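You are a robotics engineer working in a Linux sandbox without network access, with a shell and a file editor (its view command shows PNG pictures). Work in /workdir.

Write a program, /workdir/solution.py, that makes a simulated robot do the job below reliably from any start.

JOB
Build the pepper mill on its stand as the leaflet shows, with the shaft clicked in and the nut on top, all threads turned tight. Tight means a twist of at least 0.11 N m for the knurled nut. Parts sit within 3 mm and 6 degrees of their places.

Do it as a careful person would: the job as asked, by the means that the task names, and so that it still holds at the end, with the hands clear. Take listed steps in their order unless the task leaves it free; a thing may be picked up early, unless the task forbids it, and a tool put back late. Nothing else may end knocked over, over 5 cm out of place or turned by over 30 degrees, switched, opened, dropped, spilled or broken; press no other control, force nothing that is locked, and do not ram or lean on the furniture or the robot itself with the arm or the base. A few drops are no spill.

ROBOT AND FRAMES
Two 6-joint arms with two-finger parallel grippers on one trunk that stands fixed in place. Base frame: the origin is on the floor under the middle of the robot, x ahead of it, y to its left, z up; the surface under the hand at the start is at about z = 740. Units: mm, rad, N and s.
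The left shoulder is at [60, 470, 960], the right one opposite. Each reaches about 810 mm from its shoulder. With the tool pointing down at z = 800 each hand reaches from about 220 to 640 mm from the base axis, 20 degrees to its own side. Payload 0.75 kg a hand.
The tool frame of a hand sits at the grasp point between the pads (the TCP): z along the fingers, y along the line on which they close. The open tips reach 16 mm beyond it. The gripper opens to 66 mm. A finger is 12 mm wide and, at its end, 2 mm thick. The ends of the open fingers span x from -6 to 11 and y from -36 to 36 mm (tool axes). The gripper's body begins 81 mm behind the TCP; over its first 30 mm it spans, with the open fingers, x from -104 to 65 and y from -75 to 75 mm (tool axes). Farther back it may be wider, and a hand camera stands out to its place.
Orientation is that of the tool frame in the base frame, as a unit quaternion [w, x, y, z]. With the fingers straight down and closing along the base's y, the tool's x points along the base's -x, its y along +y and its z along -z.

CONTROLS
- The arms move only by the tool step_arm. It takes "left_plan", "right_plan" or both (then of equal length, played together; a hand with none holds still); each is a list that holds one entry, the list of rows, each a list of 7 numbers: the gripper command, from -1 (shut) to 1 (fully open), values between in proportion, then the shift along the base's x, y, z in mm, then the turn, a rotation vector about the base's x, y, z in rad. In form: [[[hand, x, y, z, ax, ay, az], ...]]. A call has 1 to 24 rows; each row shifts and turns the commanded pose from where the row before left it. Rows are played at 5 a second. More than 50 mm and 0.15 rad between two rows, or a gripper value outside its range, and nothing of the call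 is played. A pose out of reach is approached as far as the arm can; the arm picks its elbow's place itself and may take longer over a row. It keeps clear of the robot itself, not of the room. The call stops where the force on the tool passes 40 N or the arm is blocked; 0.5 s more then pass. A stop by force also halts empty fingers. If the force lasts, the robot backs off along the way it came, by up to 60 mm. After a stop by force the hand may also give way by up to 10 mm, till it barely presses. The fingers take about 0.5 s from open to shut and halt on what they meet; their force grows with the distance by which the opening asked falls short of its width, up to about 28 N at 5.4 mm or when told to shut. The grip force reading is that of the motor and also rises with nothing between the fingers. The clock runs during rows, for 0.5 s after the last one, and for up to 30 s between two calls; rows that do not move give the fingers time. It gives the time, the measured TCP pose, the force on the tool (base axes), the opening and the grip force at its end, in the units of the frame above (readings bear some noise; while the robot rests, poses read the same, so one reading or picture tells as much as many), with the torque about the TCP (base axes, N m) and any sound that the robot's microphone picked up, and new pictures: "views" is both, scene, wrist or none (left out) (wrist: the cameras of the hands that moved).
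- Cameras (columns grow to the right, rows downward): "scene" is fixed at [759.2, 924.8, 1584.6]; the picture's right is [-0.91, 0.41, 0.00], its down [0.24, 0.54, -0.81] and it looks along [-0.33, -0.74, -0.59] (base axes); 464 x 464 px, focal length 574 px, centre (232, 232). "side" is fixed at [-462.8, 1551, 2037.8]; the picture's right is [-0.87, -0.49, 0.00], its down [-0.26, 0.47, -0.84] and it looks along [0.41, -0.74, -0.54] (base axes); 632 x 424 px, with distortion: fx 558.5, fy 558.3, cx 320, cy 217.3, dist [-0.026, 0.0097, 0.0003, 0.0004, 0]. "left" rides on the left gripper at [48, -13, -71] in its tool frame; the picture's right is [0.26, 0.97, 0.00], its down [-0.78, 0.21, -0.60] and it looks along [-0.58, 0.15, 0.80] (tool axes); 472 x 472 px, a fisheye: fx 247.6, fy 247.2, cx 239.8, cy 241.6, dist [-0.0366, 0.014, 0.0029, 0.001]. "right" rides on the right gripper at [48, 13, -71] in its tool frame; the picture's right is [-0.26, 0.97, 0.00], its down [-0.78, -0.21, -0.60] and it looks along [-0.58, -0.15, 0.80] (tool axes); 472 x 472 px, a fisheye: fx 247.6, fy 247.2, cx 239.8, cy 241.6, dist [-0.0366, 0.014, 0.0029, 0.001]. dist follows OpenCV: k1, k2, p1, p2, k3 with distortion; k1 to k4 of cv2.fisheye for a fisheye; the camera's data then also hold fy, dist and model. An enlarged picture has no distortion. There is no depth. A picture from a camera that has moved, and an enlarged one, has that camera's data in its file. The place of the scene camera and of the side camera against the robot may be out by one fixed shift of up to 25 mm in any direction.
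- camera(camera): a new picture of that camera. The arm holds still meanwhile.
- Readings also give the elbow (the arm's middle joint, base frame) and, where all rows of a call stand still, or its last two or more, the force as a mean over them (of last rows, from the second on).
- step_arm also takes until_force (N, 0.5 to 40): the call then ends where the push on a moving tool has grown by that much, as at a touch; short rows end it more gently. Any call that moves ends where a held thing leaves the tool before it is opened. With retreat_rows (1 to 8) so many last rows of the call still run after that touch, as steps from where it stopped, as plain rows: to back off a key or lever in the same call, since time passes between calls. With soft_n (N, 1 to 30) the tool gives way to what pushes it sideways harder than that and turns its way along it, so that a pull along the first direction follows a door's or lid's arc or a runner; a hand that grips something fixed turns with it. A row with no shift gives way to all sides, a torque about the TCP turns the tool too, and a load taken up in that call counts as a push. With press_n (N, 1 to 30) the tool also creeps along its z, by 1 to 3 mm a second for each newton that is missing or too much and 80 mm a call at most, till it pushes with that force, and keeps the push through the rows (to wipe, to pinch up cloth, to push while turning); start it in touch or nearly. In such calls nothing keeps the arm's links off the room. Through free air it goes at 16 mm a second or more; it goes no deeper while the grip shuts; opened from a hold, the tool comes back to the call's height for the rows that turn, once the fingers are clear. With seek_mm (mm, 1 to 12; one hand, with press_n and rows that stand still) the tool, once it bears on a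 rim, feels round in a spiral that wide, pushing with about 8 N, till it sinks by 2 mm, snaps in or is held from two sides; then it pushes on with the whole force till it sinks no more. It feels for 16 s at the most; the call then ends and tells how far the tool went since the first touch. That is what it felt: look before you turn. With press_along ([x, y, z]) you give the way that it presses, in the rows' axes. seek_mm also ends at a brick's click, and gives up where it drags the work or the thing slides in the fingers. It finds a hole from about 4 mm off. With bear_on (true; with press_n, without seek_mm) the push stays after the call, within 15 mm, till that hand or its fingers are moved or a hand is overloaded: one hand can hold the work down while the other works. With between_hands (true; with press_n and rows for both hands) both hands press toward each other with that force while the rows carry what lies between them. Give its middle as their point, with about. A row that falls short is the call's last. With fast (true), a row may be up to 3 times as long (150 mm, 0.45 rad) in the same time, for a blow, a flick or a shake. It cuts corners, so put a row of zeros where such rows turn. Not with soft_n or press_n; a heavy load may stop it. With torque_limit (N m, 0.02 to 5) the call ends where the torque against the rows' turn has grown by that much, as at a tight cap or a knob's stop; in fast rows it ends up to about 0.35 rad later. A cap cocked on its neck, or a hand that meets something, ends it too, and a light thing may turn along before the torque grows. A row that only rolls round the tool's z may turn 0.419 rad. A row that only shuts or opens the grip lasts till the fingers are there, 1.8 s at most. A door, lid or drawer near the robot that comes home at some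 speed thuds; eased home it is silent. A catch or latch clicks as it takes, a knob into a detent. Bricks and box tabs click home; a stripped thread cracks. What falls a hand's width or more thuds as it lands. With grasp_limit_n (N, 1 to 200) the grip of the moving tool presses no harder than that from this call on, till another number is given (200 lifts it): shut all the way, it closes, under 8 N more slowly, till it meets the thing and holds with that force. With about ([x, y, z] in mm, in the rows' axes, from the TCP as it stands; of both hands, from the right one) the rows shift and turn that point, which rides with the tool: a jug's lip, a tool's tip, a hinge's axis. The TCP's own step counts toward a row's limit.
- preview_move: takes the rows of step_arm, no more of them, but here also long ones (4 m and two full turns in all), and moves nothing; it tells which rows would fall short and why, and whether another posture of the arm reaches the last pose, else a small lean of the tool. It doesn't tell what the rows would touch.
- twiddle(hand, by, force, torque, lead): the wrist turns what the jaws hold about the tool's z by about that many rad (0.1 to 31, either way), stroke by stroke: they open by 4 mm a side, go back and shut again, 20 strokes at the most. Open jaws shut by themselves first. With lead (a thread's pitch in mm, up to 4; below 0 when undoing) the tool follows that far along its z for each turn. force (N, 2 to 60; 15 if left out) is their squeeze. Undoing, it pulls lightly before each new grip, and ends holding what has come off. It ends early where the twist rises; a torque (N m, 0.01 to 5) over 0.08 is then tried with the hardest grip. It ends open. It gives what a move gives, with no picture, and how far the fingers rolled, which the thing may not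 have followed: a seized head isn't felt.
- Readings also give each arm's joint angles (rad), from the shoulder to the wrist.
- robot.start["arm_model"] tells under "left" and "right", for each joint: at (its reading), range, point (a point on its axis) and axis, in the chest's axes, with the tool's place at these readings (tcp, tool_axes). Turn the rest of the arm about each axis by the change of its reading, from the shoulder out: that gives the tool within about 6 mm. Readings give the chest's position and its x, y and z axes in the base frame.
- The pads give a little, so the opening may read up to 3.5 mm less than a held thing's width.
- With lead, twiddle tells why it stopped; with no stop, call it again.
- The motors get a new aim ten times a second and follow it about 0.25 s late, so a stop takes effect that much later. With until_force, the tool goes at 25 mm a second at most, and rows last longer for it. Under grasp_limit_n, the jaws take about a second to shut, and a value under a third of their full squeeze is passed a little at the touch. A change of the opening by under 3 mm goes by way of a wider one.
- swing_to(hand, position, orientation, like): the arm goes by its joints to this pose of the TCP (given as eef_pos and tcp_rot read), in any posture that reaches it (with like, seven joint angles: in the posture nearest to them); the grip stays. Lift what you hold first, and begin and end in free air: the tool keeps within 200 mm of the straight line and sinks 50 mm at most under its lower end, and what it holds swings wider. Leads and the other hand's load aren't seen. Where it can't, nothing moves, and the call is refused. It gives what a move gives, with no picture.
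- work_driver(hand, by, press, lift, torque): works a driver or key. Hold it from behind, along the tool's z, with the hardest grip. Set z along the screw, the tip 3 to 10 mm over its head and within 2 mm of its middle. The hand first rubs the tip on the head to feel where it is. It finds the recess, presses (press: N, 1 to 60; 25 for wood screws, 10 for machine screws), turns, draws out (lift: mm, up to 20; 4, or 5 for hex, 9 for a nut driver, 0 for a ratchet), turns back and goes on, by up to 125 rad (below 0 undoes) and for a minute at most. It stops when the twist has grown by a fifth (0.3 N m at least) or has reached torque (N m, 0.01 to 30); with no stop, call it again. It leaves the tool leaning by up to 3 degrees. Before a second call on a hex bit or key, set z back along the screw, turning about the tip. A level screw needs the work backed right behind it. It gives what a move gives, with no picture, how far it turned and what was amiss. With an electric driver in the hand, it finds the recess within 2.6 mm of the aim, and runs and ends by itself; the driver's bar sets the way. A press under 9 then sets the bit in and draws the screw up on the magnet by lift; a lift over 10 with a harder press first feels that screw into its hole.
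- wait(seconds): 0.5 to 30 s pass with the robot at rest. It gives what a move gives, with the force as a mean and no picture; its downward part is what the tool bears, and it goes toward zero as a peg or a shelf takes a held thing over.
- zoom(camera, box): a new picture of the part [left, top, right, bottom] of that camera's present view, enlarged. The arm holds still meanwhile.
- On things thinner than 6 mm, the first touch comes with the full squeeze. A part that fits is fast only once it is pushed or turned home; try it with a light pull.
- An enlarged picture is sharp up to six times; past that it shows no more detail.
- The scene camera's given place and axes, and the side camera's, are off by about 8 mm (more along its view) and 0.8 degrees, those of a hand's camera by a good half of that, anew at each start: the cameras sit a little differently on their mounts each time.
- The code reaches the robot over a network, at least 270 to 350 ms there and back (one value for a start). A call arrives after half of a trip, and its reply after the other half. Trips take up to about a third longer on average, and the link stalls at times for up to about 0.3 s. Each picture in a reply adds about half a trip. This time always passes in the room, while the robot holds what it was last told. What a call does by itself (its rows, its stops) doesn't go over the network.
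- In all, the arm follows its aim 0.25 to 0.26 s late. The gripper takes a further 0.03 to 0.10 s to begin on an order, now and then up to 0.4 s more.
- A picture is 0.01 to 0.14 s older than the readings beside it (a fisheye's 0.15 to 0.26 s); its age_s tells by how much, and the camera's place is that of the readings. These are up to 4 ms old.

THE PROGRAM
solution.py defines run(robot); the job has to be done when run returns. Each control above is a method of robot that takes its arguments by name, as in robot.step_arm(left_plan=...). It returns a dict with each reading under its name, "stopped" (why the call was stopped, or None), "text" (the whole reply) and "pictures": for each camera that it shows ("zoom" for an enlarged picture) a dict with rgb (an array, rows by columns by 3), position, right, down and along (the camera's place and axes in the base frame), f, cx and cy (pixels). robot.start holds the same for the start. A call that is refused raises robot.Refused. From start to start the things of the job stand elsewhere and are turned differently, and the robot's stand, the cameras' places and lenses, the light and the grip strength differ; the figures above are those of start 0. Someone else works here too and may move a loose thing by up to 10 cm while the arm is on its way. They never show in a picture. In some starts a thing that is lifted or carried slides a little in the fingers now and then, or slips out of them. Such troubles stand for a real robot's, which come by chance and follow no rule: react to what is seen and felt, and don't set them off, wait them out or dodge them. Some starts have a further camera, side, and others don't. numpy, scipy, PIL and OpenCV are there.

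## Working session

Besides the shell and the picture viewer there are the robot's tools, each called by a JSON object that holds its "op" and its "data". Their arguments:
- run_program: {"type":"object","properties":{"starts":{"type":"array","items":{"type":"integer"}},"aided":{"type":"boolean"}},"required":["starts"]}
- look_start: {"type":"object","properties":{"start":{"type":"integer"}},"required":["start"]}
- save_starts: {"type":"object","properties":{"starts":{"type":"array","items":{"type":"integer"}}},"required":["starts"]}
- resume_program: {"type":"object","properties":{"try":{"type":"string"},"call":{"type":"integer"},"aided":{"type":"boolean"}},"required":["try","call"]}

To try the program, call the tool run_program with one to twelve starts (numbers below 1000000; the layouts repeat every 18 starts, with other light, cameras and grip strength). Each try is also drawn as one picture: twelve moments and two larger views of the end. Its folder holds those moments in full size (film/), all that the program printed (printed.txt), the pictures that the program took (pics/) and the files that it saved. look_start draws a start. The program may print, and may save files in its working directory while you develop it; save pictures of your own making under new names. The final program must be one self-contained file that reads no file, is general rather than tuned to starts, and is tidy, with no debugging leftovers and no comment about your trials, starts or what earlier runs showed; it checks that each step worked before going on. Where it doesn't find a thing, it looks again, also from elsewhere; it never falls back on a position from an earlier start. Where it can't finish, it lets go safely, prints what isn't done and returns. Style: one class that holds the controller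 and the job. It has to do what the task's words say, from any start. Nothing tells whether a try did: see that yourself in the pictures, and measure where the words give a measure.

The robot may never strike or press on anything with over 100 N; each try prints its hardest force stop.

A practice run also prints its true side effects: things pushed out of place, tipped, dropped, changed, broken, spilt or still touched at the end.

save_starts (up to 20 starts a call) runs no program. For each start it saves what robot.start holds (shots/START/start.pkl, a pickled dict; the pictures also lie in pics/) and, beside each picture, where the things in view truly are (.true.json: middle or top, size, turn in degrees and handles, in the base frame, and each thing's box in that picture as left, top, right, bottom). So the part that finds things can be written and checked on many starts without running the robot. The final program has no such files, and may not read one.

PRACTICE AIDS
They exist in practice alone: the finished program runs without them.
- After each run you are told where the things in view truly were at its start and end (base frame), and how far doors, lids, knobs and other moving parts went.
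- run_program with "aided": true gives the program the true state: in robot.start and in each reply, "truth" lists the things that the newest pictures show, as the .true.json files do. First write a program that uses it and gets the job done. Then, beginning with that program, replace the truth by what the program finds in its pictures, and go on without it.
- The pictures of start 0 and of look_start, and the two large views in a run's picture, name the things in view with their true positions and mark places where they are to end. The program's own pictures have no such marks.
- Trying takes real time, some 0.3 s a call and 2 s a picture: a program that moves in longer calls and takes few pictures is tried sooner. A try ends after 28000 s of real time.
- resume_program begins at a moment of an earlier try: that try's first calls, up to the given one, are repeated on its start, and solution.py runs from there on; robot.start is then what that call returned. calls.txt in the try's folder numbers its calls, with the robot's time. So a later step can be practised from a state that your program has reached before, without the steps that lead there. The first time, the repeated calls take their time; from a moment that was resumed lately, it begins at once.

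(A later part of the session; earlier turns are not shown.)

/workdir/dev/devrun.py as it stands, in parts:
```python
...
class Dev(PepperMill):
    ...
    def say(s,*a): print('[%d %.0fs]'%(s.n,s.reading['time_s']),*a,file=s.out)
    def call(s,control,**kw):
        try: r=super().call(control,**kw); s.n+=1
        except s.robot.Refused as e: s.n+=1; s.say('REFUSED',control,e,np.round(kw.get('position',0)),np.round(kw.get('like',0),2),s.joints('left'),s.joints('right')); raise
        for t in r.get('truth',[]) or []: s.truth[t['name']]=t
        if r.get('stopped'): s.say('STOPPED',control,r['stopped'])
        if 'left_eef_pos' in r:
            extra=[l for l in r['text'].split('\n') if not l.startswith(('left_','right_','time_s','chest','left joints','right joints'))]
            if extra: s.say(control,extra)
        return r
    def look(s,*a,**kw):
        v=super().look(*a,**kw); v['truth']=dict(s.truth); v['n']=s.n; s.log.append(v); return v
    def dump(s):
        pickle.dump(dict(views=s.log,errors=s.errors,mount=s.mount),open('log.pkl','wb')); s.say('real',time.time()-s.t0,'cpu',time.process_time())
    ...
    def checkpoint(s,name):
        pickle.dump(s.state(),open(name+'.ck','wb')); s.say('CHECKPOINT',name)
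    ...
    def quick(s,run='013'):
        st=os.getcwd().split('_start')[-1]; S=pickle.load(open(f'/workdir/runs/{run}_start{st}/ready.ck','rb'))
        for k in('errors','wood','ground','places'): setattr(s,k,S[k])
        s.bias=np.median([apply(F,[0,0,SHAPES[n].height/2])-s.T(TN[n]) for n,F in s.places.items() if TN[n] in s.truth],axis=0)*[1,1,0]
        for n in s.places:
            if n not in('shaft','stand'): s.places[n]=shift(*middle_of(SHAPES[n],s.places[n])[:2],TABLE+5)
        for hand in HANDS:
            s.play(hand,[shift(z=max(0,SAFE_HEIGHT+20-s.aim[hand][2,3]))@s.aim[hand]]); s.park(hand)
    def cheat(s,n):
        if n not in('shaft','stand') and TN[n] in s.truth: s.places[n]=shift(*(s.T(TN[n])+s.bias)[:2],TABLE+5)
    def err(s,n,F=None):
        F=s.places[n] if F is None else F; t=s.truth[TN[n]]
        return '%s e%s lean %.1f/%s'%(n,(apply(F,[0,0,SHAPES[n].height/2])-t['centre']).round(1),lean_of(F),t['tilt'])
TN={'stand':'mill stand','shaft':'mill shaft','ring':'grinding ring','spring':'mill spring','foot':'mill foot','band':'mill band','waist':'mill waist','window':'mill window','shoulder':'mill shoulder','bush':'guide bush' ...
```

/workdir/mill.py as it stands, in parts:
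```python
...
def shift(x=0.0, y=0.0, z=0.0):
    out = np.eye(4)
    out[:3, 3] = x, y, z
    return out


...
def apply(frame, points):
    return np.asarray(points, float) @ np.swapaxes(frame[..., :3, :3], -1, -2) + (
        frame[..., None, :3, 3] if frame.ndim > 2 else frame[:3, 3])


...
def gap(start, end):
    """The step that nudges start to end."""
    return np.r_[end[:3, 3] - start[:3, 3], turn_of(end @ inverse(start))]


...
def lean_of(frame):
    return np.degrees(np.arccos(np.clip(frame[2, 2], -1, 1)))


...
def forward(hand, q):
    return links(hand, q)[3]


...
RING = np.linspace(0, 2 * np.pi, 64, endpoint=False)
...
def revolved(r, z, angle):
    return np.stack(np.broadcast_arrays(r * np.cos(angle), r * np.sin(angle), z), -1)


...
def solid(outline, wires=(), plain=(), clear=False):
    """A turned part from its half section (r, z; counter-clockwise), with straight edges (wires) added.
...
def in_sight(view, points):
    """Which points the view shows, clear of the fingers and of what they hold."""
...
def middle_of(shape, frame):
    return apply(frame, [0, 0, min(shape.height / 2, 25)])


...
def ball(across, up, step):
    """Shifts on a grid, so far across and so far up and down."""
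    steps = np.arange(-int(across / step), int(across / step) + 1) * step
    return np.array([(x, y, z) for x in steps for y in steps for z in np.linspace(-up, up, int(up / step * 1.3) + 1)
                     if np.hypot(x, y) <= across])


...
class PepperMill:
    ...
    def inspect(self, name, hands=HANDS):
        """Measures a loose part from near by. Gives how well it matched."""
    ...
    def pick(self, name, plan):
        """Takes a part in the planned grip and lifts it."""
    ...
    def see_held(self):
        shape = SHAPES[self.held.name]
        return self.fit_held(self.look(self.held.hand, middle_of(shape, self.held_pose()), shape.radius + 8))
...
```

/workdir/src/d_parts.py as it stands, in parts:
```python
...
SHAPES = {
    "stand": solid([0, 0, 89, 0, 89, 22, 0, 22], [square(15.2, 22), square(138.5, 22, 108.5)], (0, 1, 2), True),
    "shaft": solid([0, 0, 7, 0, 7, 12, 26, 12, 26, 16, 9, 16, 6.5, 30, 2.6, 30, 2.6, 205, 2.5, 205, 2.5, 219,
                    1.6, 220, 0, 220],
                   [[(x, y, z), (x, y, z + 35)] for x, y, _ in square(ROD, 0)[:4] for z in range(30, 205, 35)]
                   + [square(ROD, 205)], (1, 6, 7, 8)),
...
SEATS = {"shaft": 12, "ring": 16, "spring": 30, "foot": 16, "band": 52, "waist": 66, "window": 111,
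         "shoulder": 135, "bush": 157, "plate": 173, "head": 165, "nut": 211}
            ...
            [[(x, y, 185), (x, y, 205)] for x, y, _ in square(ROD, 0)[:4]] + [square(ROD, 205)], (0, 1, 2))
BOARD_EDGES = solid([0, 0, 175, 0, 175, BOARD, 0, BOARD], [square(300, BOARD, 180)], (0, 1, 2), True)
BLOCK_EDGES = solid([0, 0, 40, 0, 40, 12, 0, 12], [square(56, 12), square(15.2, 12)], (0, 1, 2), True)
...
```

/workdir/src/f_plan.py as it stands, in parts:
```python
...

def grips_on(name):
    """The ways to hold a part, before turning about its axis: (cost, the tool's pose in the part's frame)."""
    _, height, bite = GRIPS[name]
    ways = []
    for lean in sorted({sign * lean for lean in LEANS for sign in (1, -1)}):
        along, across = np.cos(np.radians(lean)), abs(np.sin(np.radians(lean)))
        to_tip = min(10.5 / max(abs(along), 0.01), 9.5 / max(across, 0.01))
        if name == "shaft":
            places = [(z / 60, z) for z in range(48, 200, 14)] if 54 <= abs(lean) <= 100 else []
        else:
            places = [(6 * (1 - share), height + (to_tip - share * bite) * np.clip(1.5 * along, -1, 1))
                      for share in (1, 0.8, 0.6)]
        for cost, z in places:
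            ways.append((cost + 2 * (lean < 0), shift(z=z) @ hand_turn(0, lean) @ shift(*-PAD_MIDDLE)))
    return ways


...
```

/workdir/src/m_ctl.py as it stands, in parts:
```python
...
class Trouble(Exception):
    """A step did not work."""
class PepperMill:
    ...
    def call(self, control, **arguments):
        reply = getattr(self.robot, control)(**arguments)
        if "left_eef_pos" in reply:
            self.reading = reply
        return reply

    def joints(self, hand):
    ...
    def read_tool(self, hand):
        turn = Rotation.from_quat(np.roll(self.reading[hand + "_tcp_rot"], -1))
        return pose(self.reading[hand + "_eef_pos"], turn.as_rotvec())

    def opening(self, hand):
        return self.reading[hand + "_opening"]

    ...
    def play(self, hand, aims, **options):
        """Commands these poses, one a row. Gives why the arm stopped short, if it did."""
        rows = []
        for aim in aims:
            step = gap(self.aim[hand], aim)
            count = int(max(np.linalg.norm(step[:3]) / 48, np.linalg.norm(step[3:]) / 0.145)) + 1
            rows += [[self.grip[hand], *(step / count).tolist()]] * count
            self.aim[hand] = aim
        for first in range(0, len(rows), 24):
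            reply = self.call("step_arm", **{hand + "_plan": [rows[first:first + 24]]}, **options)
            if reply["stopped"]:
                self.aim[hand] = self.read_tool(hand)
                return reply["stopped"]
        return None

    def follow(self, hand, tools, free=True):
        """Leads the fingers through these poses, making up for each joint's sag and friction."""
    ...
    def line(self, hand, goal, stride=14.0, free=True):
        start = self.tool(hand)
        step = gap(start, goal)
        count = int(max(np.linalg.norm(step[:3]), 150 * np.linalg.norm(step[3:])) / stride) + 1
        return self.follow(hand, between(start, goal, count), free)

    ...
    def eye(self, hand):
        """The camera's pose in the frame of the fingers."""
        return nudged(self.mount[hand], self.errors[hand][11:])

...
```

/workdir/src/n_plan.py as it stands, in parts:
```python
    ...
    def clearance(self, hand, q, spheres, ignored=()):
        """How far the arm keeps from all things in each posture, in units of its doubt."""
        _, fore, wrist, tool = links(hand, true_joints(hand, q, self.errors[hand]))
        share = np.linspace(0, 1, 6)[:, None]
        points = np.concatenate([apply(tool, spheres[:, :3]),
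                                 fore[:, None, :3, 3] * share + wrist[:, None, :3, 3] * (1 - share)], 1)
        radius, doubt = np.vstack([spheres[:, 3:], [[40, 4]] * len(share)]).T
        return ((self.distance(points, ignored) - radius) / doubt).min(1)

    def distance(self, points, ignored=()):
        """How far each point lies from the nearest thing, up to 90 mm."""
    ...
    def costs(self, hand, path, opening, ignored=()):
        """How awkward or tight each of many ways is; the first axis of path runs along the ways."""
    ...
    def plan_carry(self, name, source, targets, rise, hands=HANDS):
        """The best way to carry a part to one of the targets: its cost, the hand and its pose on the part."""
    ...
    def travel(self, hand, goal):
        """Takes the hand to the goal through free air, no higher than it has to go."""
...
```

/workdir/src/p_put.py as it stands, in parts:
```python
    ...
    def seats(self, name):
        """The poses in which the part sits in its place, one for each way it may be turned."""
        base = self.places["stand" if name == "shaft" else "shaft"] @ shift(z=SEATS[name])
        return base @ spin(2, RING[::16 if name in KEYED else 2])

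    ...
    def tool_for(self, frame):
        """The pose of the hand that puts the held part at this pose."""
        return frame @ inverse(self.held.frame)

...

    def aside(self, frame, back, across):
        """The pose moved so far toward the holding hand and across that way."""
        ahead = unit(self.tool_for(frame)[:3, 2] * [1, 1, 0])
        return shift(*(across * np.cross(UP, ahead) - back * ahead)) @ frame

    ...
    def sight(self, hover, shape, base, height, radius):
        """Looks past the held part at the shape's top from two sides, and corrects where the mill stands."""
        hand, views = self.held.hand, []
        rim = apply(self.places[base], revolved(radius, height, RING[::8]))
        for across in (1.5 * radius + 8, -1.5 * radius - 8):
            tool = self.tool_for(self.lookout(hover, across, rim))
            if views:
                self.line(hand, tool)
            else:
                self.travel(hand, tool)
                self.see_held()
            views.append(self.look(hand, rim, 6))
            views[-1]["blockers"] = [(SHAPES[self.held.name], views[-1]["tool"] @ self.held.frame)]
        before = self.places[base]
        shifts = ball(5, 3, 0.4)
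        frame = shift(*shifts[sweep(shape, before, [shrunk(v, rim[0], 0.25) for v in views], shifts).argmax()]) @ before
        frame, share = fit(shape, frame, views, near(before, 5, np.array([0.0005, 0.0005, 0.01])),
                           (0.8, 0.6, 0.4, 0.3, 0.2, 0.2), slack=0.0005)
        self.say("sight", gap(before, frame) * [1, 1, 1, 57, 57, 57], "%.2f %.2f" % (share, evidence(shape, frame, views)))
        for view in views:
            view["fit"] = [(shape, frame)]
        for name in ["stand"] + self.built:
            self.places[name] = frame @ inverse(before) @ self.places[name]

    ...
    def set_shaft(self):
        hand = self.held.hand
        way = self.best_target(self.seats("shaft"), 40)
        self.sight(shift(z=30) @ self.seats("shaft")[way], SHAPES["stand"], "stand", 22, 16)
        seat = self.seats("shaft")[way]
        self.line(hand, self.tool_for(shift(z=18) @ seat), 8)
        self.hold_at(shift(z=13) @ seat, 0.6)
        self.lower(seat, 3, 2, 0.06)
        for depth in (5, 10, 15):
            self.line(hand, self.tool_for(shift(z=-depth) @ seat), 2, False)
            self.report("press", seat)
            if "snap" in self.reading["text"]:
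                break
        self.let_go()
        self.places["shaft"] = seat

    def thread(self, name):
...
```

```bash
cd /workdir && python3 - <<'E'
p='src/f_plan.py'; s=open(p).read()
s=s.replace("places = [(z / 60, z) for z in range(48, 200, 14)] if 54 <= abs(lean) <= 100 else []",
 "places = [(z / 30 + abs(lean - 42) / 4, z) for z in range(47, 200, 14)] if 42 <= abs(lean) <= 100 else []")
s=s.replace('''def grips_on(name):''','''def from_body(points):
    """How far points lie from the robot's own deck, its mast and the feet of its arms."""
    x, y, z = np.moveaxis(points, -1, 0)
    deck = np.hypot(np.maximum(x - 184, 0), np.maximum(z - 848, 0))
    feet = np.hypot(np.maximum(np.hypot(x - 60, np.abs(y) - 470) - 120, 0), np.maximum(z - 990, 0))
    return np.minimum(np.minimum(deck, feet), np.hypot(x + 50, y) - 100)


def grips_on(name):''')
open(p,'w').write(s)
p='src/n_plan.py'; s=open(p).read()
s=s.replace('''        return ((self.distance(points, ignored) - radius) / doubt).min(1)
''','''        body = (from_body(apply(forward(hand, q), spheres[:, :3])) - 1.35 * spheres[:, 3]).min(1) / 4
        return np.minimum(((self.distance(points, ignored) - radius) / doubt).min(1), body)
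''')
open(p,'w').write(s)
p='src/m_ctl.py'; s=open(p).read()
s=s.replace('''        reply = getattr(self.robot, control)(**arguments)
''','''        try:
            reply = getattr(self.robot, control)(**arguments)
        except self.robot.Refused as reason:
            raise Trouble("%s was refused: %s" % (control, reason))
''')
s=s.replace('''            if reply["stopped"]:
                self.aim[hand] = self.read_tool(hand)
                return reply["stopped"]
        return None

    def follow''','''            if reply["stopped"] or "out of reach" in reply["text"]:
                self.aim[hand] = self.read_tool(hand)
                return reply["stopped"] or "out of reach"
        return None

    def follow''')
open(p,'w').write(s)
p='dev/devrun.py'; s=open(p).read()
s=s.replace("except s.robot.Refused as e:","except Trouble as e:")
open(p,'w').write(s)
p='src/d_parts.py'; s=open(p).read()
s=s.replace('''BOARD_EDGES =''','''# The shaft as it blocks the view.
SCREEN = solid([0, 10, 27, 10, 27, 18, 10, 18, 5.5, 34, 5.5, 222, 0, 222])
BOARD_EDGES =''')
open(p,'w').write(s)
p='src/p_put.py'; s=open(p).read()
a=s.index("    def aside("); b=s.index("        before = self.places[base]")
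s=s[:a]+'''    def blockers(self, frame):
        return [(SCREEN if self.held.name == "shaft" else SHAPES[self.held.name], frame)]

    def lookouts(self, hover, points):
        """Two poses of the hand near the hover from which the held part hides none of the points."""
        hand, name = self.held.hand, self.held.name
        offsets = sorted(ball(110, 0, 7), key=np.linalg.norm)
        frames = np.array([shift(*offset) @ hover for offset in offsets if np.linalg.norm(offset) > SHAPES[name].radius])
        tools, found = self.tool_for(frames), []
        usable = self.costs(hand, [tools], self.opening(hand))
        for frame, tool in zip(frames[usable < 14], tools[usable < 14]):
            view = dict(self.lens[hand], tool=tool, frame=tool @ self.eye(hand), opening=self.opening(hand),
                        blockers=self.blockers(frame))
            if all(np.linalg.norm(gap(tool, other)) > 34 for other in found) and in_sight(view, points).all():
                found.append(tool)
            if len(found) == 2:
                return found[::-1]
        raise Trouble("no view past the " + name)

    def sight(self, hover, shape, base, height, radius):
        """Looks past the held part at the shape's top from two sides, and corrects where the mill stands."""
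        hand, views = self.held.hand, []
        rim = apply(self.places[base], revolved(np.array([[radius], [radius / 2]]), height, RING[::4]).reshape(-1, 3))
        for tool in self.lookouts(hover, rim):
            if views:
                self.line(hand, tool)
            else:
                self.travel(hand, tool)
                self.see_held()
            views.append(self.look(hand, rim, 6))
            views[-1]["blockers"] = self.blockers(views[-1]["tool"] @ self.held.frame)
'''+s[b:]
s=s.replace('SHAPES["stand"], "stand", 22, 16)','SHAPES["stand"], "stand", 22, 13)')
open(p,'w').write(s)
E
cat > dev/seq.py <<'E'
import sys; sys.path.insert(0,'/workdir/dev')
from devrun import *
import traceback
def sequence(d,names):
        for n in names:
            if not d.held:
                d.cheat(n); s=d.inspect(n); d.say('=====',d.err(n),'score %.2f'%s)
                rise=40 if n=='shaft' else 230-SEATS[n]
                plan=d.plan_carry(n,d.places[n],d.seats(n),rise)
                d.say('plan %.1f'%plan.cost,plan.hand,plan.grip[:3,3],'lean %.0f'%(180-lean_of(plan.grip)))
                if not np.isfinite(plan.cost): break
                d.pick(n,plan); d.see_held()
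                d.checkpoint('held_'+n)
            h=d.held.hand
            if n=='nut': break
            d.set_shaft() if n=='shaft' else d.thread(n)
            d.built.append(n)
            v=d.look(h,middle_of(SHAPES[n],d.places[n]),40); v['fit']=[(n,d.places[n])]
            d.say('left',[(k,d.truth[TN[k]]['centre'],d.truth[TN[k]]['tilt']) for k in ['stand']+d.built[-2:]])
            d.checkpoint('put_'+n)
E
cat > solution.py <<'E'
import sys; sys.path.insert(0,'/workdir/dev')
from seq import *
def run(robot):
    d=Dev(robot)
    try:
        d.quick()
        d.inspect('stand')
        sequence(d,SEATS)
    except Exception: d.say(traceback.format_exc())
    finally: d.dump()
E
python3 dev/lib.py
```

```text
(no output)
```

{"op": "run_program", "data": {"starts": [9,16], "aided": true}}

```text
start 9: the program ran to its end; ended at 262 s after 155 calls; force stops 0; side effects: none; picture: runs/019_start9/film.png
truly, at the start (base frame, mm): mill stand middle [356.0, -65.0, 751.0], turned -178.0 degrees; grinding ring middle [317.0, -310.0, 747.0], turned 126.0 degrees; mill spring middle [427.0, -538.0, 751.0], turned 179.0 degrees; mill foot middle [501.0, 439.0, 760.0], turned -165.0 degrees; mill band middle [306.0, 141.0, 749.0], turned 5.0 degrees; mill waist middle [389.0, 98.0, 772.0], turned 144.0 degrees; mill window middle [594.0, 165.0, 754.0], turned 160.0 degrees; mill shoulder middle [589.0, 299.0, 755.0], turned 78.0 degrees; guide bush middle [563.0, -151.0, 748.0], turned -64.0 degrees; drive plate middle [465.0, -201.0, 756.0], turned 174.0 degrees; mill head middle [593.0, 56.0, 763.0], turned -134.0 degrees; mill shaft middle [587.0, -365.0, 850.0], turned -128.0 degrees; knurled nut middle [392.0, 30.0, 749.0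], turned -152.0 degrees; mill body board middle [455.0, 260.0, 745.0], turned -90.0 degrees; mill works board middle [430.0, -347.0, 751.0], turned -92.0 degrees
truly, at the end (base frame, mm): mill stand middle [357.0, -65.0, 751.0], turned -178.0 degrees; grinding ring middle [278.0, -344.0, 747.0], turned 127.0 degrees; mill spring middle [368.0, -77.0, 768.0], turned -150.0 degrees; mill foot middle [492.0, 438.0, 760.0], turned -150.0 degrees; mill band middle [306.0, 141.0, 749.0], turned 5.0 degrees; mill waist middle [389.0, 98.0, 772.0], turned 144.0 degrees; mill window middle [594.0, 165.0, 754.0], turned 160.0 degrees; mill shoulder middle [589.0, 299.0, 755.0], turned 78.0 degrees; guide bush middle [563.0, -151.0, 748.0], turned -64.0 degrees; drive plate middle [465.0, -201.0, 756.0], turned 174.0 degrees; mill head middle [593.0, 56.0, 763.0], turned -134.0 degrees; mill shaft middle [329.0, -49.0, 863.0], turned 28.0 degrees; knurled nut middle [392.0, 30.0, 749.0], turned -152.0 degrees; mill body board middle [455.0, 260.0, 745.0], turned -90.0 degrees; mill works board middle [430.0, -347.0, 751.0], turned -92.0 degrees; checked napkin middle [411.0, -732.0, 755.0], its own corners [[436.0, -699.0, 741.0], [472.0, -825.0, 741.0], [437.0, -689.0, 749.0], [352.0, -637.0, 741.0]], 31% lying open

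start 16: the program ran to its end; ended at 721 s after 414 calls; force stops 0; side effects: pm bush on the floor; picture: runs/019_start16/film.png
truly, at the start (base frame, mm): mill stand middle [368.0, 14.0, 751.0], turned 3.0 degrees; grinding ring middle [327.0, -141.0, 747.0], turned 155.0 degrees; mill spring middle [401.0, -143.0, 751.0], turned -105.0 degrees; mill foot middle [580.0, 216.0, 760.0], turned 16.0 degrees; mill band middle [597.0, 61.0, 749.0], turned -145.0 degrees; mill waist middle [593.0, -75.0, 765.0], turned 115.0 degrees; mill window middle [488.0, 400.0, 764.0], turned 28.0 degrees; mill shoulder middle [444.0, 251.0, 765.0], turned 67.0 degrees; guide bush middle [572.0, -522.0, 748.0], turned 6.0 degrees; drive plate middle [513.0, -296.0, 753.0], turned -134.0 degrees; mill head middle [324.0, 233.0, 763.0], turned -109.0 degrees; mill shaft middle [316.0, -482.0, 860.0], turned -160.0 degrees; knurled nut middle [439.0, -242.0, 759.0], turned 24.0 degrees; mill body board middle [455.0, 260.0, 745.0], turned -90.0 degrees; mill works board middle [396.0, -374.0, 751.0], turned -103.0 degrees
truly, at the end (base frame, mm): mill stand middle [368.0, 14.0, 751.0], turned 3.0 degrees; grinding ring middle [368.0, 15.0, 774.0], turned 105.0 degrees; mill spring middle [369.0, 14.0, 792.0], turned 44.0 degrees; mill foot middle [367.0, 16.0, 788.0], turned -136.0 degrees; mill band middle [367.0, 16.0, 813.0], turned 160.0 degrees; mill waist middle [366.0, 15.0, 842.0], turned 160.0 degrees; mill window middle [366.0, 14.0, 876.0], turned 6.0 degrees; mill shoulder middle [357.0, 13.0, 903.0], turned 164.0 degrees; guide bush middle [181.0, 692.0, 8.0], turned -124.0 degrees; drive plate middle [513.0, -296.0, 753.0], turned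 -134.0 degrees; mill head middle [324.0, 233.0, 763.0], turned -109.0 degrees; mill shaft middle [368.0, 15.0, 863.0], turned 92.0 degrees; knurled nut middle [439.0, -242.0, 759.0], turned 24.0 degrees; mill works board middle [396.0, -374.0, 751.0], turned -103.0 degrees; pepper mill leaflet middle [765.0, -47.0, 873.0], turned -86.0 degrees; mill body board middle [455.0, 260.0, 745.0], turned -90.0 degrees
```

```bash
cd /workdir; cat runs/019_start9/log.txt | cut -c1-200 | head -120
```

```text
[17 24s] ===== shaft e[ 2.5 -2.7 -0.7] lean 0.4/0 score 0.43
[17 24s] plan 3.8 right [-5.87 -0.   49.79] lean 42
[21 32s] pick shaft moved [ 0.41  0.01 -0.21 -0.02 -0.02  0.17] 0.45777935649073404
[25 39s] at grip right [ 583.6 -363.8  787.8] [ 0.  -0.1 -0.9 -0.1  0.1  0.3] F [-8.3, -2.4, 3.7] M [-0.23, 0.02, -0.08] o 30.0 0.0
[26 40s] shut right [ 583.9 -363.8  787.8] [ 0.4 -0.1 -0.9 -0.1  0.1  0.1] F [-5.6, -2.1, 3.2] M [-0.19, -0.02, -0.13] o 4.3 28.2
[27 42s] lifted right [ 583.2 -364.3  829.1]  F [-0.3, -1.2, -6.8] M [0.17, -0.07, 0.21] o 4.3 27.7
[28 42s] in hand shaft [-0.97  0.04  1.8  -0.07  4.12  5.22] 0.56 0.11
[28 42s] CHECKPOINT held_shaft
[32 50s] in hand shaft [ 0.12 -1.13  2.29 -3.45 -0.25  9.33] 0.69 0.16
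[35 52s] sight [ 0.74  0.86 -1.12  0.01  0.    0.31] 0.66 0.15
[42 63s] lower 3 shaft [ 1.3  3.7 13.3  1.  -0.5  0.1] F [-6.3, -5.5, 14.7] o 4.3 true [ 5. -4. 10.] tilt 5 yaw -13.0
[43 69s] stirred shaft [ 3.9  4.9 13.3  1.1 -1.  -0.3] F [-6.3, -1.3, 10.1] o 4.3 true [ 7.  3. 10.] tilt 2 yaw -13.0
[44 74s] stirred shaft [ 5.2  4.4 13.2  1.3 -0.8 -0.3] F [-6.8, -5.0, 12.2] o 4.3 true [ 8.  2. 10.] tilt 1 yaw -13.0
[45 80s] stirred shaft [ 0.4  5.1 12.   1.3 -0.6  0. ] F [-8.8, -3.6, 10.0] o 4.3 true [ 7. 10.  9.] tilt 7 yaw -13.0
[46 83s] press shaft [ 1.5  9.5 10.2  2.  -1.   0.3] F [-7.2, -1.4, 15.1] o 4.3 true [ 8. 21.  6.] tilt 13 yaw -11.0
[47 86s] press shaft [ 1.9 11.4  9.   2.4 -1.1  0.6] F [-7.3, 1.0, 16.6] o 4.3 true [ 8. 26.  5.] tilt 15 yaw -10.0
[48 90s] press shaft [ 2.6 13.7  7.9  2.9 -1.2  0.5] F [-7.8, 0.8, 19.3] o 4.3 true [10. 31.  3.] tilt 19 yaw -10.0
[52 94s] left [('stand', [357.0, -65.0, 751.0], 0), ('shaft', [366.0, -32.0, 865.0], 19)]
[52 94s] CHECKPOINT put_shaft
[59 104s] ===== ring e[ 2.7 -0.9  1.6] lean 0.2/0 score 0.40
[59 104s] plan 6.1 right [-1.15 -5.76 18.92] lean 42
[61 107s] pick ring moved [-0.96 -0.24 -0.32 -0.01  0.01  0.  ] 0.40312688357752224
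[64 112s] at grip right [ 324.6 -309.9  761.2] [-0.1 -0.   1.1  0.1  0.2  0.1] F [-6.6, -3.8, 4.8] M [-0.13, 0.22, 0.08] o 48.0 0.0
[65 114s] shut right [ 325.5 -309.5  760. ] [ 0.8  0.3 -0.1  0.  -0.2  0.2] F [-3.3, -1.5, 3.4] M [-0.08, 0.25, 0.01] o 0.0 22.0
[66 116s] lifted right [ 325.8 -309.1  801.7]  F [9.0, 3.7, -5.7] M [0.14, -0.25, -0.05] o 0.0 22.3
[67 116s] in hand ring [ 1.83  0.91 -0.17 -0.03  0.04  0.  ] 0.03 0.01
[67 116s] CHECKPOINT held_ring
[69 118s] in hand ring [ 0.32 -0.41 -0.03  0.01  0.01 -0.  ] 0.08 0.00
[72 121s] sight [-3.21  1.56 -1.11 -0.   -0.   -0.01] 0.06 0.02
[80 131s] above ring [ -1.4  -0.3 206.9  -0.1   0.3   0.2] F [-11.4, -7.6, -2.8] o 0.0 true [ -79. -279.  -28.] tilt 0 yaw 127.0
[81 133s] lower 198 ring [  0.1   0.1 197.4  -0.2   0.3   0.2] F [2.6, 1.0, 3.9] o 0.0 true [ -79. -279.  -28.] tilt 0 yaw 127.0
[82 134s] lower 192 ring [ -0.1  -0.1 193.9  -0.1   0.    0. ] F [12.5, 8.5, 1.0] o 0.0 true [ -79. -279.  -28.] tilt 0 yaw 127.0
[83 136s] lower 183 ring [ -0.3   0.1 182.5  -0.2   0.3  -0.1] F [2.3, 1.7, 3.4] o 0.0 true [ -79. -279.  -28.] tilt 0 yaw 127.0
[84 141s] lower 12 ring [ 0.1  1.2 16.8  0.3 -0.1 -0.1] F [-6.6, -7.4, 9.4] o 0.0 true [ -79. -279.  -28.] tilt 0 yaw 127.0
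[85 147s] stirred ring [-0.2  1.1 15.1  0.4  0.1  0.1] F [-3.1, 0.0, 2.2] o 0.0 true [ -79. -279.  -28.] tilt 0 yaw 127.0
[86 152s] stirred ring [ 0.4  2.4 16.1  0.4 -0.   0.2] F [-2.0, -1.2, 4.7] o 0.0 true [ -79. -279.  -28.] tilt 0 yaw 127.0
[87 158s] stirred ring [ 0.9 -0.4 12.5 -0.  -0.1  0.1] F [-1.0, -0.2, 0.7] o 0.0 true [ -79. -279.  -28.] tilt 0 yaw 127.0
[95 168s] down ring [ 1.7  4.7  9.1  1.3 -0.4 -0.2] F [-10.2, -11.0, 20.4] o 0.0 true [ -79. -279.  -28.] tilt 0 yaw 127.0
[96 173s] home ring [ 2.7 -1.8 -4.6 -0.3 -0.5  0.2] F [-3.1, -1.4, 1.6] o 0.0 true [ -79. -279.  -28.] tilt 0 yaw 127.0
[100 178s] left [('stand', [357.0, -65.0, 751.0], 0), ('shaft', [329.0, -49.0, 863.0], 26), ('ring', [278.0, -344.0, 747.0], 0)]
[100 178s] CHECKPOINT put_ring
[106 185s] ===== spring e[ 3.4 -1.9 -0.1] lean 0.2/0 score 0.31
[106 185s] plan 5.7 right [ 5.97 -0.   20.46] lean 44
[108 188s] pick spring moved [-2.47  1.52 -0.49  0.06  0.09  0.  ] 0.33310343133002773
[111 194s] at grip right [ 432.1 -545.1  759.5] [-0.5 -0.2 -0.1 -0.1  0.1 -0.2] F [-8.6, 4.2, 5.6] M [0.2, 0.12, 0.0] o 26.9 0.1
[112 195s] shut right [ 432.  -545.2  759.2] [-0.5 -0.4 -0.5 -0.3  0.   0.1] F [-8.1, 3.4, 5.0] M [0.09, 0.02, -0.04] o 10.9 28.2
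[113 197s] lifted right [ 430.3 -544.9  802. ]  F [10.3, -5.3, -6.3] M [-0.22, -0.18, -0.07] o 10.9 28.2
[114 197s] in hand spring [-0.41 -0.77 -0.53 -1.04  4.19  0.39] 0.80 0.20
[114 197s] CHECKPOINT held_spring
[117 200s] in hand spring [-0.47 -0.69  0.05 -1.74  4.04  0.01] 0.79 0.11
[120 203s] sight [ 4.3   2.01 -2.17  0.   -0.    0.04] 0.07 0.02
[122 207s] above spring [  0.3  -0.2 192.8  -0.4  -0.1  -0.2] F [1.3, 2.0, 3.6] o 10.9 true [  1.    4.  189.5] tilt 13 yaw -156.0
[123 209s] lower 184 spring [  0.1   1.  183.4   0.1   0.    0.1] F [1.2, 0.8, 3.8] o 10.9 true [  1.    5.  179.5] tilt 13 yaw -156.0
[124 211s] lower 178 spring [  0.2   0.7 179.    0.2  -0.4   0.3] F [1.9, 1.6, 4.4] o 10.9 true [  1.    5.  175.5] tilt 13 yaw -156.0
[125 213s] lower 169 spring [ -0.8  -0.1 167.    0.1   0.1   0.2] F [0.1, 0.6, 3.7] o 11.0 true [  0.    4.  163.5] tilt 13 yaw -156.0
[126 217s] lower 12 spring [ 1.5  0.3 11.6  0.4 -0.3  0. ] F [1.4, 1.6, 3.8] o 10.9 true [3.  4.  6.5] tilt 13 yaw -153.0
[130 222s] down spring [ 1.5  1.1 -2.9  0.6 -0.3 -0.1] F [0.2, 0.9, 4.5] o 10.9 true [ 3.   5.  -7.5] tilt 13 yaw -153.0
[131 228s] home spring [-0.   0.9 -4.6  0.2 -0.2 -0. ] F [-4.3, -2.9, 0.8] o 10.9 true [ 1.   4.  -9.5] tilt 13 yaw -153.0
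[135 232s] left [('stand', [357.0, -65.0, 751.0], 0), ('ring', [278.0, -344.0, 747.0], 0), ('spring', [368.0, -77.0, 768.0], 90)]
[135 232s] CHECKPOINT put_spring
[143 243s] ===== foot e[ 4.4 -0.2  1.3] lean 0.2/0 score 0.34
[143 243s] plan 5.5 left [-0.   -3.38 26.44] lean 54
[147 250s] pick foot moved [-0.12 -0.81  0.5   0.01  0.    0.  ] 0.34453287210550393
[151 257s] at grip left [505.2 441.9 766.9] [ 0.2  0.7 -0.8  0.5 -0.2  0.1] F [-6.5, -3.1, 4.5] M [-0.07, -0.03, 0.08] o 66.0 0.1
[152 259s] shut left [505.1 441.6 766.1] [ 0.1  0.4 -1.6  0.4  0.1  0. ] F [-2.4, -0.8, 3.1] M [0.0, 0.06, -0.12] o 53.7 27.9
[153 261s] lifted left [505.2 441.4 806.6]  F [9.5, 1.9, -6.6] M [0.21, -0.16, 0.2] o 54.9 0.0
[154 261s] in hand foot [ 1.45 -0.75 -1.09  1.44  1.02  0.  ] 0.13 0.05
[154 261s] CHECKPOINT held_foot
[155 262s] STOPPED swing_to stopped (left hand): the held thing left the tool; the commanded pose is now the measured one
[155 262s] swing_to ['stopped (left hand): the held thing left the tool; the commanded pose is now the measured one']
[155 262s] Traceback (most recent call last):
  File "solution.py", line 8, in run
    sequence(d,SEATS)
    ~~~~~~~~^^^^^^^^^
  File "/workdir/dev/seq.py", line 16, in sequence
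    d.set_shaft() if n=='shaft' else d.thread(n)
                                     ~~~~~~~~^^^
  File "/workdir/mill.py", line 1672, in thread
    self.sight(shift(z=rise + 10) @ self.seats(name)[way], TIP, "shaft", shaft.height, 7)
    ~~~~~~~~~~^^^^^^^^^^^^^^^^^^^^^^^^^^^^^^^^^^^^^^^^^^^^^^^^^^^^^^^^^^^^^^^^^^^^^^^^^^^
  File "/workdir/mill.py", line 1606, in sight
    self.travel(hand, tool)
    ~~~~~~~~~~~^^^^^^^^^^^^
  File "/workdir/mill.py", line 1453, in travel
    raise Trouble("the arm was stopped on its way")
lib.Trouble: the arm was stopped on its way

[155 262s] real 367.52772283554077 cpu 10.684734813
```

```bash
cd /workdir && cat runs/019_start16/log.txt | grep -v "CHECKP\|lifted\|shut \|  File\|    " | sed 's/F \[[^]]*\]//; s/M \[[^]]*\]//; s/  */ /g' | cut -c1-170 | head -150
```

```text
[19 27s] ===== shaft e[ 0.9 1.2 -1.4] lean 0.8/0 score 0.39
[19 27s] plan 3.3 right [ 5.87 -0. 49.79] lean 42
[22 33s] pick shaft moved [-0.03 0.26 -0.23 0.01 -0.01 0.21] 0.4192265783037458
[26 40s] at grip right [ 321.5 -479.7 797.9] [-0.1 0.5 -0.3 -0.2 -0. 0. ] o 30.1 0.1
[29 43s] in hand shaft [-0.17 0.43 0.05 1.05 -0.23 1.02] 0.85 0.26
[33 49s] in hand shaft [ 0.21 -0.38 0.03 -0.12 -0.18 0.42] 0.93 0.30
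[36 52s] sight [-0.11 0.02 -1.25 0.01 0. -0.29] 0.83 0.16
[44 64s] lower 3 shaft [ 0.7 1.3 8.6 0.3 -0. -0.1] o 4.2 true [3. 3. 9.] tilt 2 yaw 91.0
[45 70s] stirred shaft [-0.4 0.7 3. 0.1 0.4 -0.4] o 4.2 true [2. 3. 4.] tilt 2 yaw 92.0
[46 72s] step_arm ['heard: snap']
[46 72s] press shaft [-0.3 0.3 -0.8 0.1 -0.4 0.6] o 4.2 true [0. 1. 0.] tilt 0 yaw 92.0
[50 77s] left [('stand', [368.0, 14.0, 751.0], 0), ('shaft', [368.0, 14.0, 862.0], 0)]
[55 85s] ===== ring e[2.5 0.2 0.4] lean 0.1/0 score 0.40
[55 85s] plan 6.1 right [-4.22 4.22 19.66] lean 44
[57 88s] pick ring moved [-0.42 -0.02 -0.65 -0.01 0.03 0. ] 0.38545702174752056
[61 95s] at grip right [ 335.9 -142.7 758.9] [ 0.6 0. -0.3 0.1 -0.2 -0.2] o 47.9 0.0
[64 98s] in hand ring [ 0.78 -0.12 -0.14 0.11 -0.55 0.01] 0.82 0.39
[66 101s] in hand ring [ 0.15 -0.19 0.21 -0.39 -0.36 0. ] 0.88 0.37
[77 114s] above ring [ -0.3 0.4 205.9 -0.1 0.2 0.1] o 30.4 true [ 0. 2. 206.] tilt 1 yaw 109.0
[78 116s] lower 198 ring [ 0.3 0.3 200.3 0.2 -0.3 0.1] o 30.4 true [ 1. 2. 200.] tilt 1 yaw 109.0
[79 118s] lower 192 ring [ -0.7 0.3 190.8 0.2 0.1 0.1] o 30.4 true [ 0. 2. 190.] tilt 1 yaw 109.0
[80 120s] lower 183 ring [ -0.7 0.3 183.6 0.2 0.1 0. ] o 30.4 true [ 0. 2. 183.] tilt 1 yaw 109.0
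[81 125s] lower 12 ring [-1.1 -0.1 11.7 -0. 0.2 0.1] o 30.4 true [ 0. 2. 12.] tilt 1 yaw 109.0
[84 130s] down ring [ 0.2 0.1 -1.2 0.1 0. -0.1] o 30.4 true [ 1. 2. -1.] tilt 3 yaw 109.0
[85 135s] home ring [ 0.2 0.1 -1.3 0.3 -0. 0.2] o 30.4 true [ 1. 2. -1.] tilt 3 yaw 109.0
[89 140s] left [('stand', [368.0, 14.0, 751.0], 0), ('shaft', [368.0, 14.0, 862.0], 0), ('ring', [369.0, 15.0, 773.0], 0)]
[94 147s] ===== spring e[ 2.5 0.1 -0.7] lean 0.5/0 score 0.31
[94 147s] plan 6.0 right [-5.97 -0. 20.46] lean 44
[96 151s] pick spring moved [ 1.38 0.53 -2.69 0.02 -0.12 0. ] 0.2884369172911713
[100 158s] at grip right [ 396.9 -139.2 757.5] [-0.4 0.8 0.6 0.4 -0. -0. ] o 26.9 0.0
[103 161s] in hand spring [-1.15 -0.89 -0.33 0.08 -0.13 0.01] 0.81 0.09
[107 169s] in hand spring [ 0.7 0.04 0.03 0.04 0.03 -0. ] 0.80 0.06
[110 172s] sight [-0.06 -0.07 0.36 -0.01 0.01 -0.21] 0.72 0.26
[120 190s] step_arm ['heard: pop']
[120 190s] lower 12 spring [-0.4 -0.9 11.8 -0.1 0.1 -0.2] o 10.8 true [ 0. 0. 15.5] tilt 4 yaw 43.0
[122 193s] down spring [ 0.8 0.4 -3.4 -0.1 0.1 -0. ] o 10.8 true [ 1. 1. -0.5] tilt 4 yaw 44.0
[123 199s] home spring [ 0.5 0.4 -3.2 0.1 0.1 -0. ] o 10.8 true [0. 1. 0.5] tilt 4 yaw 43.0
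[127 204s] left [('stand', [368.0, 14.0, 751.0], 0), ('ring', [368.0, 15.0, 774.0], 0), ('spring', [369.0, 15.0, 792.0], 0)]
[135 216s] ===== foot e[ 3.9 -2.2 -2.2] lean 0.1/0 score 0.22
[135 216s] plan 4.6 left [ 5.51 -2.28 25.26] lean 44
[137 220s] pick foot moved [-0.07 0.44 -0.25 0. -0.01 0. ] 0.4030226760023222
[142 228s] at grip left [578.6 210.9 761.7] [ 0.3 -0.7 -0.6 -0.1 0.2 0.2] o 66.1 0.1
[145 232s] in hand foot [ 0.59 -2.2 1.5 0.09 -0.4 -0. ] 0.81 0.36
[149 240s] in hand foot [-0.12 -0.07 -0.31 0.01 0.12 0. ] 0.74 0.36
[164 264s] lower 12 foot [ 1.6 -0.9 13.9 -0.1 -0.4 0.3] o 53.2 true [-2. 0. 15.5] tilt 1 yaw -133.0
[171 273s] down foot [ 0.6 -0.4 -2.8 -0. -0.2 0. ] o 53.2 true [-3. 1. -1.5] tilt 1 yaw -133.0
[172 279s] step_arm ['heard: snap']
[172 279s] home foot [ 1. 0.2 -2.8 0.1 -0.1 -0.1] o 53.2 true [-2. 1. -1.5] tilt 1 yaw -133.0
[176 284s] left [('stand', [368.0, 14.0, 751.0], 0), ('spring', [369.0, 14.0, 791.0], 0), ('foot', [367.0, 15.0, 787.0], 0)]
[181 290s] ===== band e[ 2.3 -2.4 -2.1] lean 0.1/0 score 0.36
[181 290s] plan 7.9 left [ 5.51 2.28 18.26] lean 44
[186 298s] at grip left [596.4 65.3 756. ] [-0.2 0.7 0.3 0.3 0.3 -0. ] o 66.1 0.1
[189 302s] in hand band [ 1.18 -1.59 1.6 -0.51 -0.08 -0. ] 0.75 0.39
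[205 332s] lower 12 band [-0.2 1.9 11.5 0.2 -0. 0. ] o 52.1 true [-3. 4. 16.5] tilt 1 yaw 162.0
[207 335s] down band [-0.3 -0. -3.2 0.1 -0. -0.1] o 52.1 true [-3. 2. 2.5] tilt 1 yaw 162.0
[208 341s] home band [ 1. 0.7 -3.6 -0.2 -0.1 -0.2] o 52.1 true [-2. 3. 1.5] tilt 0 yaw 162.0
[212 346s] left [('stand', [368.0, 14.0, 751.0], 0), ('foot', [367.0, 16.0, 787.0], 0), ('band', [366.0, 17.0, 812.0], 0)]
[222 361s] ===== waist e[ 2.8 -0.9 -2.5] lean 0.2/0 score 0.37
[222 361s] plan 4.8 right [-5.59 2.32 23.58] lean 46
[229 375s] at grip right [592.4 -82.5 760.3] [-0.8 -0.5 -0.5 -0.2 0.4 -0.1] o 66.1 0.0
[232 379s] in hand waist [-0.35 1.64 -2.21 1.61 0.42 -0.01] 0.51 0.16
[235 383s] in hand waist [-0.37 0.22 -0.53 0.28 0.23 -0. ] 0.47 0.15
[246 397s] above waist [ -0.3 -1.5 154.1 -0.5 0.2 -0. ] o 45.1 true [ -9. -1. 165.] tilt 3 yaw 161.0
[247 399s] lower 148 waist [ 1.4 -0.1 149. -0.3 -0.3 -0.1] o 45.1 true [ -7. 1. 160.] tilt 3 yaw 161.0
[248 401s] lower 142 waist [ 0.9 -0.5 142.3 -0.2 -0.3 -0. ] o 45.1 true [ -8. 0. 153.] tilt 3 yaw 161.0
[249 403s] lower 133 waist [ 1.8 0.4 131.7 -0.3 -0.2 -0.3] o 45.1 true [ -7. 1. 143.] tilt 3 yaw 161.0
[250 406s] lower 12 waist [ 0.8 0.7 12.4 -0. -0.1 -0.1] o 45.1 true [-8. 1. 23.] tilt 2 yaw 161.0
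[254 412s] down waist [-0.1 -0.7 -4.6 -0.3 -0.1 0.2] o 45.1 true [-8. 0. 6.] tilt 3 yaw 161.0
[255 418s] home waist [ 0.9 0.1 -4.8 0.2 -0.2 0.1] o 45.1 true [-8. 1. 6.] tilt 2 yaw 161.0
[259 423s] left [('stand', [368.0, 14.0, 751.0], 0), ('band', [366.0, 16.0, 812.0], 0), ('waist', [360.0, 13.0, 844.0], 8)]
[267 436s] ===== window e[ 5.3 -1.6 -2.2] lean 0.2/0 score 0.18
[267 436s] plan 3.3 left [ 3.36 -5.03 19.58] lean 46
[269 441s] pick window moved [-2.59 -0.43 -0.29 -0.02 0.01 0. ] 0.29388437010234614
[274 448s] at grip left [491.3 404.6 765.1] [-0.4 0.2 -1.4 0. 0.2 -0. ] o 66.1 0.0
[277 452s] in hand window [ 0.23 0.2 1.84 0.84 -0.34 -0. ] 0.47 0.28
[281 458s] in hand window [ 0.13 0.14 0.23 0.22 -0.21 0. ] 0.52 0.26
[293 475s] lower 88 window [ 0.2 0.2 86.4 0.4 0.3 0.2] o 51.1 true [-8. 1. 91.5] tilt 1 yaw 5.0
[294 477s] lower 12 window [ 0.4 0.2 10.6 0.4 0.2 0.4] o 51.1 true [-8. 1. 15.5] tilt 1 yaw 5.0
[298 483s] down window [ 0.3 -1.2 -1.3 -0.1 -0. -0.1] o 51.1 true [-8. 0. 3.5] tilt 0 yaw 5.0
[299 489s] home window [ 2.4 -0.7 -3.1 -0.2 0.1 0.3] o 51.1 true [-6. 0. 2.5] tilt 0 yaw 5.0
[303 494s] left [('stand', [368.0, 14.0, 751.0], 0), ('waist', [365.0, 15.0, 841.0], 0), ('window', [365.0, 15.0, 875.0], 0)]
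[308 500s] ===== shoulder e[ 2.5 -0.6 -2.1] lean 0.1/0 score 0.32
[308 500s] plan 3.8 left [ 4.15 4.15 18.92] lean 42
[310 504s] pick shoulder moved [-0.1 -0.2 0. 0. -0. 0. ] 0.33774404696491367
[314 511s] at grip left [448.9 255.7 766.6] [ 0.2 0.1 -0.2 -0.1 -0.1 0. ] o 66.1 0.0
[317 515s] in hand shoulder [-1.56 -0.26 1.15 -0.53 0.67 0. ] 0.82 0.37
[321 522s] in hand shoulder [-0.08 0.05 -0.29 0.06 0.12 0. ] 0.81 0.41
[324 525s] sight [-3.26 -2.1 -4.86 0. -0. -0.01] 0.08 0.02
[332 536s] above shoulder [-0. -0.2 88. 0. 0.2 -0.1] o 54.6 true [-13. 0. 88.] tilt 1 yaw 161.0
[333 538s] lower 79 shoulder [-0.4 -0.2 77.6 0.1 0.3 -0. ] o 54.6 true [-13. 0. 78.] tilt 1 yaw 161.0
[334 540s] lower 73 shoulder [-0. -0.4 72. 0.1 0.3 -0. ] o 54.6 true [-13. -1. 72.] tilt 1 yaw 161.0
[335 542s] lower 64 shoulder [-0.6 -0.2 63. 0.2 0.3 -0.1] o 54.6 true [-13. 0. 63.] tilt 1 yaw 161.0
[336 544s] lower 12 shoulder [-0.4 -1. 11. 0.1 0.3 -0.1] o 54.6 true [-13. -1. 11.] tilt 1 yaw 161.0
[338 548s] down shoulder [ 1.8 -1.1 3.1 -0.4 -0.6 -0.3] o 54.6 true [-11. -1. 3.] tilt 0 yaw 160.0
[339 553s] home shoulder [ 2. -0.7 2.6 -0.4 -0.6 0.1] o 54.6 true [-11. -1. 3.] tilt 2 yaw 161.0
[343 558s] left [('stand', [368.0, 14.0, 751.0], 0), ('window', [365.0, 14.0, 875.0], 0), ('shoulder', [357.0, 13.0, 903.0], 9)]
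[353 572s] ===== bush e[ 0.6 -0.9 -0. ] lean 0.1/0 score 0.35
[353 572s] plan 4.8 right [-4.8 3.21 25.7 ] lean 40
[357 579s] pick bush moved [-1.29 0.1 -2.47 0.04 0.02 0. ] 0.3483540692667323
[360 585s] at grip right [ 569.2 -529.1 764.4] [-0.2 -0.1 1.4 -0.1 -0. -0. ] o 54.9 0.1
[363 589s] in hand bush [-0.13 -1.58 1.7 0.1 0.19 0. ] 0.84 0.32
[368 596s] in hand bush [-1.09 0.38 -1.4 -1.14 -0.08 0. ] 0.72 0.29
[371 600s] sight [-0.13 -0.13 -2.04 0.01 -0. -0.6 ] 0.22 0.07
[378 609s] above bush [-0.4 0.2 65.7 -0.1 0.1 0.2] o 36.8 true [-12. -3. 64.] tilt 4 yaw -66.0
[379 611s] STOPPED step_arm stopped in row 6 (right hand): the held thing left the tool; the commanded pose is now the measured one
[379 611s] step_arm ['heard: pop, thud', 'stopped in row 6 (right hand): the held thing left the tool; the commanded pose is now the measured one']
[379 611s] lower 57 bush [ 0.9 0. 61.1 -0.1 -0.3 0.1] o 0.0 true [-158. 268. -438.] tilt 60 yaw -98.0
[380 617s] step_arm ['heard: thud, thud']
[380 617s] stirred bush [ 0.5 1. 69.2 1.2 -0.5 0.2] o 0.0 true [-187. 678. -909.] tilt 180 yaw -124.0
[381 623s] stirred bush [ 0.9 1.6 70.3 1.3 -0.7 0.2] o 0.0 true [-187. 678. -909.] tilt 180 yaw -124.0
[382 628s] stirred bush [ 0.9 1.1 70.6 1.2 -0.7 0.1] o 0.0 true [-187. 678. -909.] tilt 180 yaw -124.0
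[383 632s] lower 51 bush [ 0.1 1. 62.9 1.3 -0.4 -0. ] o 0.0 true [-187. 678. -909.] tilt 180 yaw -124.0
[384 637s] stirred bush [ 2.3 0.6 63.8 1.4 -0.6 -0.1] o 0.0 true [-187. 678. -909.] tilt 180 yaw -124.0
[385 643s] stirred bush [ 1.8 0.6 63.3 1.3 -0.6 -0.2] o 0.0 true [-187. 678. -909.] tilt 180 yaw -124.0
[386 649s] stirred bush [ 1. 0.9 64.2 1.2 -0.5 0.2] o 0.0 true [-187. 678. -909.] tilt 180 yaw -124.0
[387 652s] lower 42 bush [ 1.2 -0.1 52.3 1. -0.7 -0.2] o 0.0 true [-187. 678. -909.] tilt 180 yaw -124.0
[388 658s] stirred bush [ 1.4 0.7 54.3 1.5 -0.7 -0.1] o 0.0 true [-187. 678. -909.] tilt 180 yaw -124.0
[389 664s] stirred bush [ 1.2 0.1 55.3 1.3 -0.7 0. ] o 0.0 true [-187. 678. -909.] tilt 180 yaw -124.0
[390 669s] stirred bush [ 1.2 0. 55.2 1.2 -0.5 0.1] o 0.0 true [-187. 678. -909.] tilt 180 yaw -124.0
[391 671s] lower 12 bush [ 1.2 -0.9 23.7 1.2 -0.7 0. ] o 0.0 true [-187. 678. -909.] tilt 180 yaw -124.0
[392 677s] stirred bush [ 1. 0. 24.3 1.3 -0.6 0.1] o 0.0 true [-187. 678. -909.] tilt 180 yaw -124.0
[393 683s] stirred bush [ 0.9 -0.6 25.3 1.3 -0.6 0.2] o 0.0 true [-187. 678. -909.] tilt 180 yaw -124.0
[394 689s] stirred bush [ 1. -0.2 24. 1.2 -0.6 0. ] o 0.0 true [-187. 678. -909.] tilt 180 yaw -124.0
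[402 700s] down bush [-0.3 -1. -4.9 -0.1 -0.1 -0.1] o 0.0 true [-187. 678. -909.] tilt 180 yaw -124.0
[403 706s] home bush [ 0.7 0.3 6.9 1. -0.5 -0.2] o 0.0 true [-187. 678. -909.] tilt 180 yaw -124.0
[407 710s] left [('stand', [368.0, 14.0, 751.0], 0), ('shoulder', [357.0, 13.0, 903.0], 10), ('bush', [181.0, 692.0, 8.0], 180)]
[414 720s] ===== plate e[ 0.4 -0.4 -0.2] lean 41.8/42 score 0.37
[414 720s] plan inf left [ 3.5 -0. -2.14] lean 170
[414 720s] real 1185.746148109436 cpu 27.620981533
```

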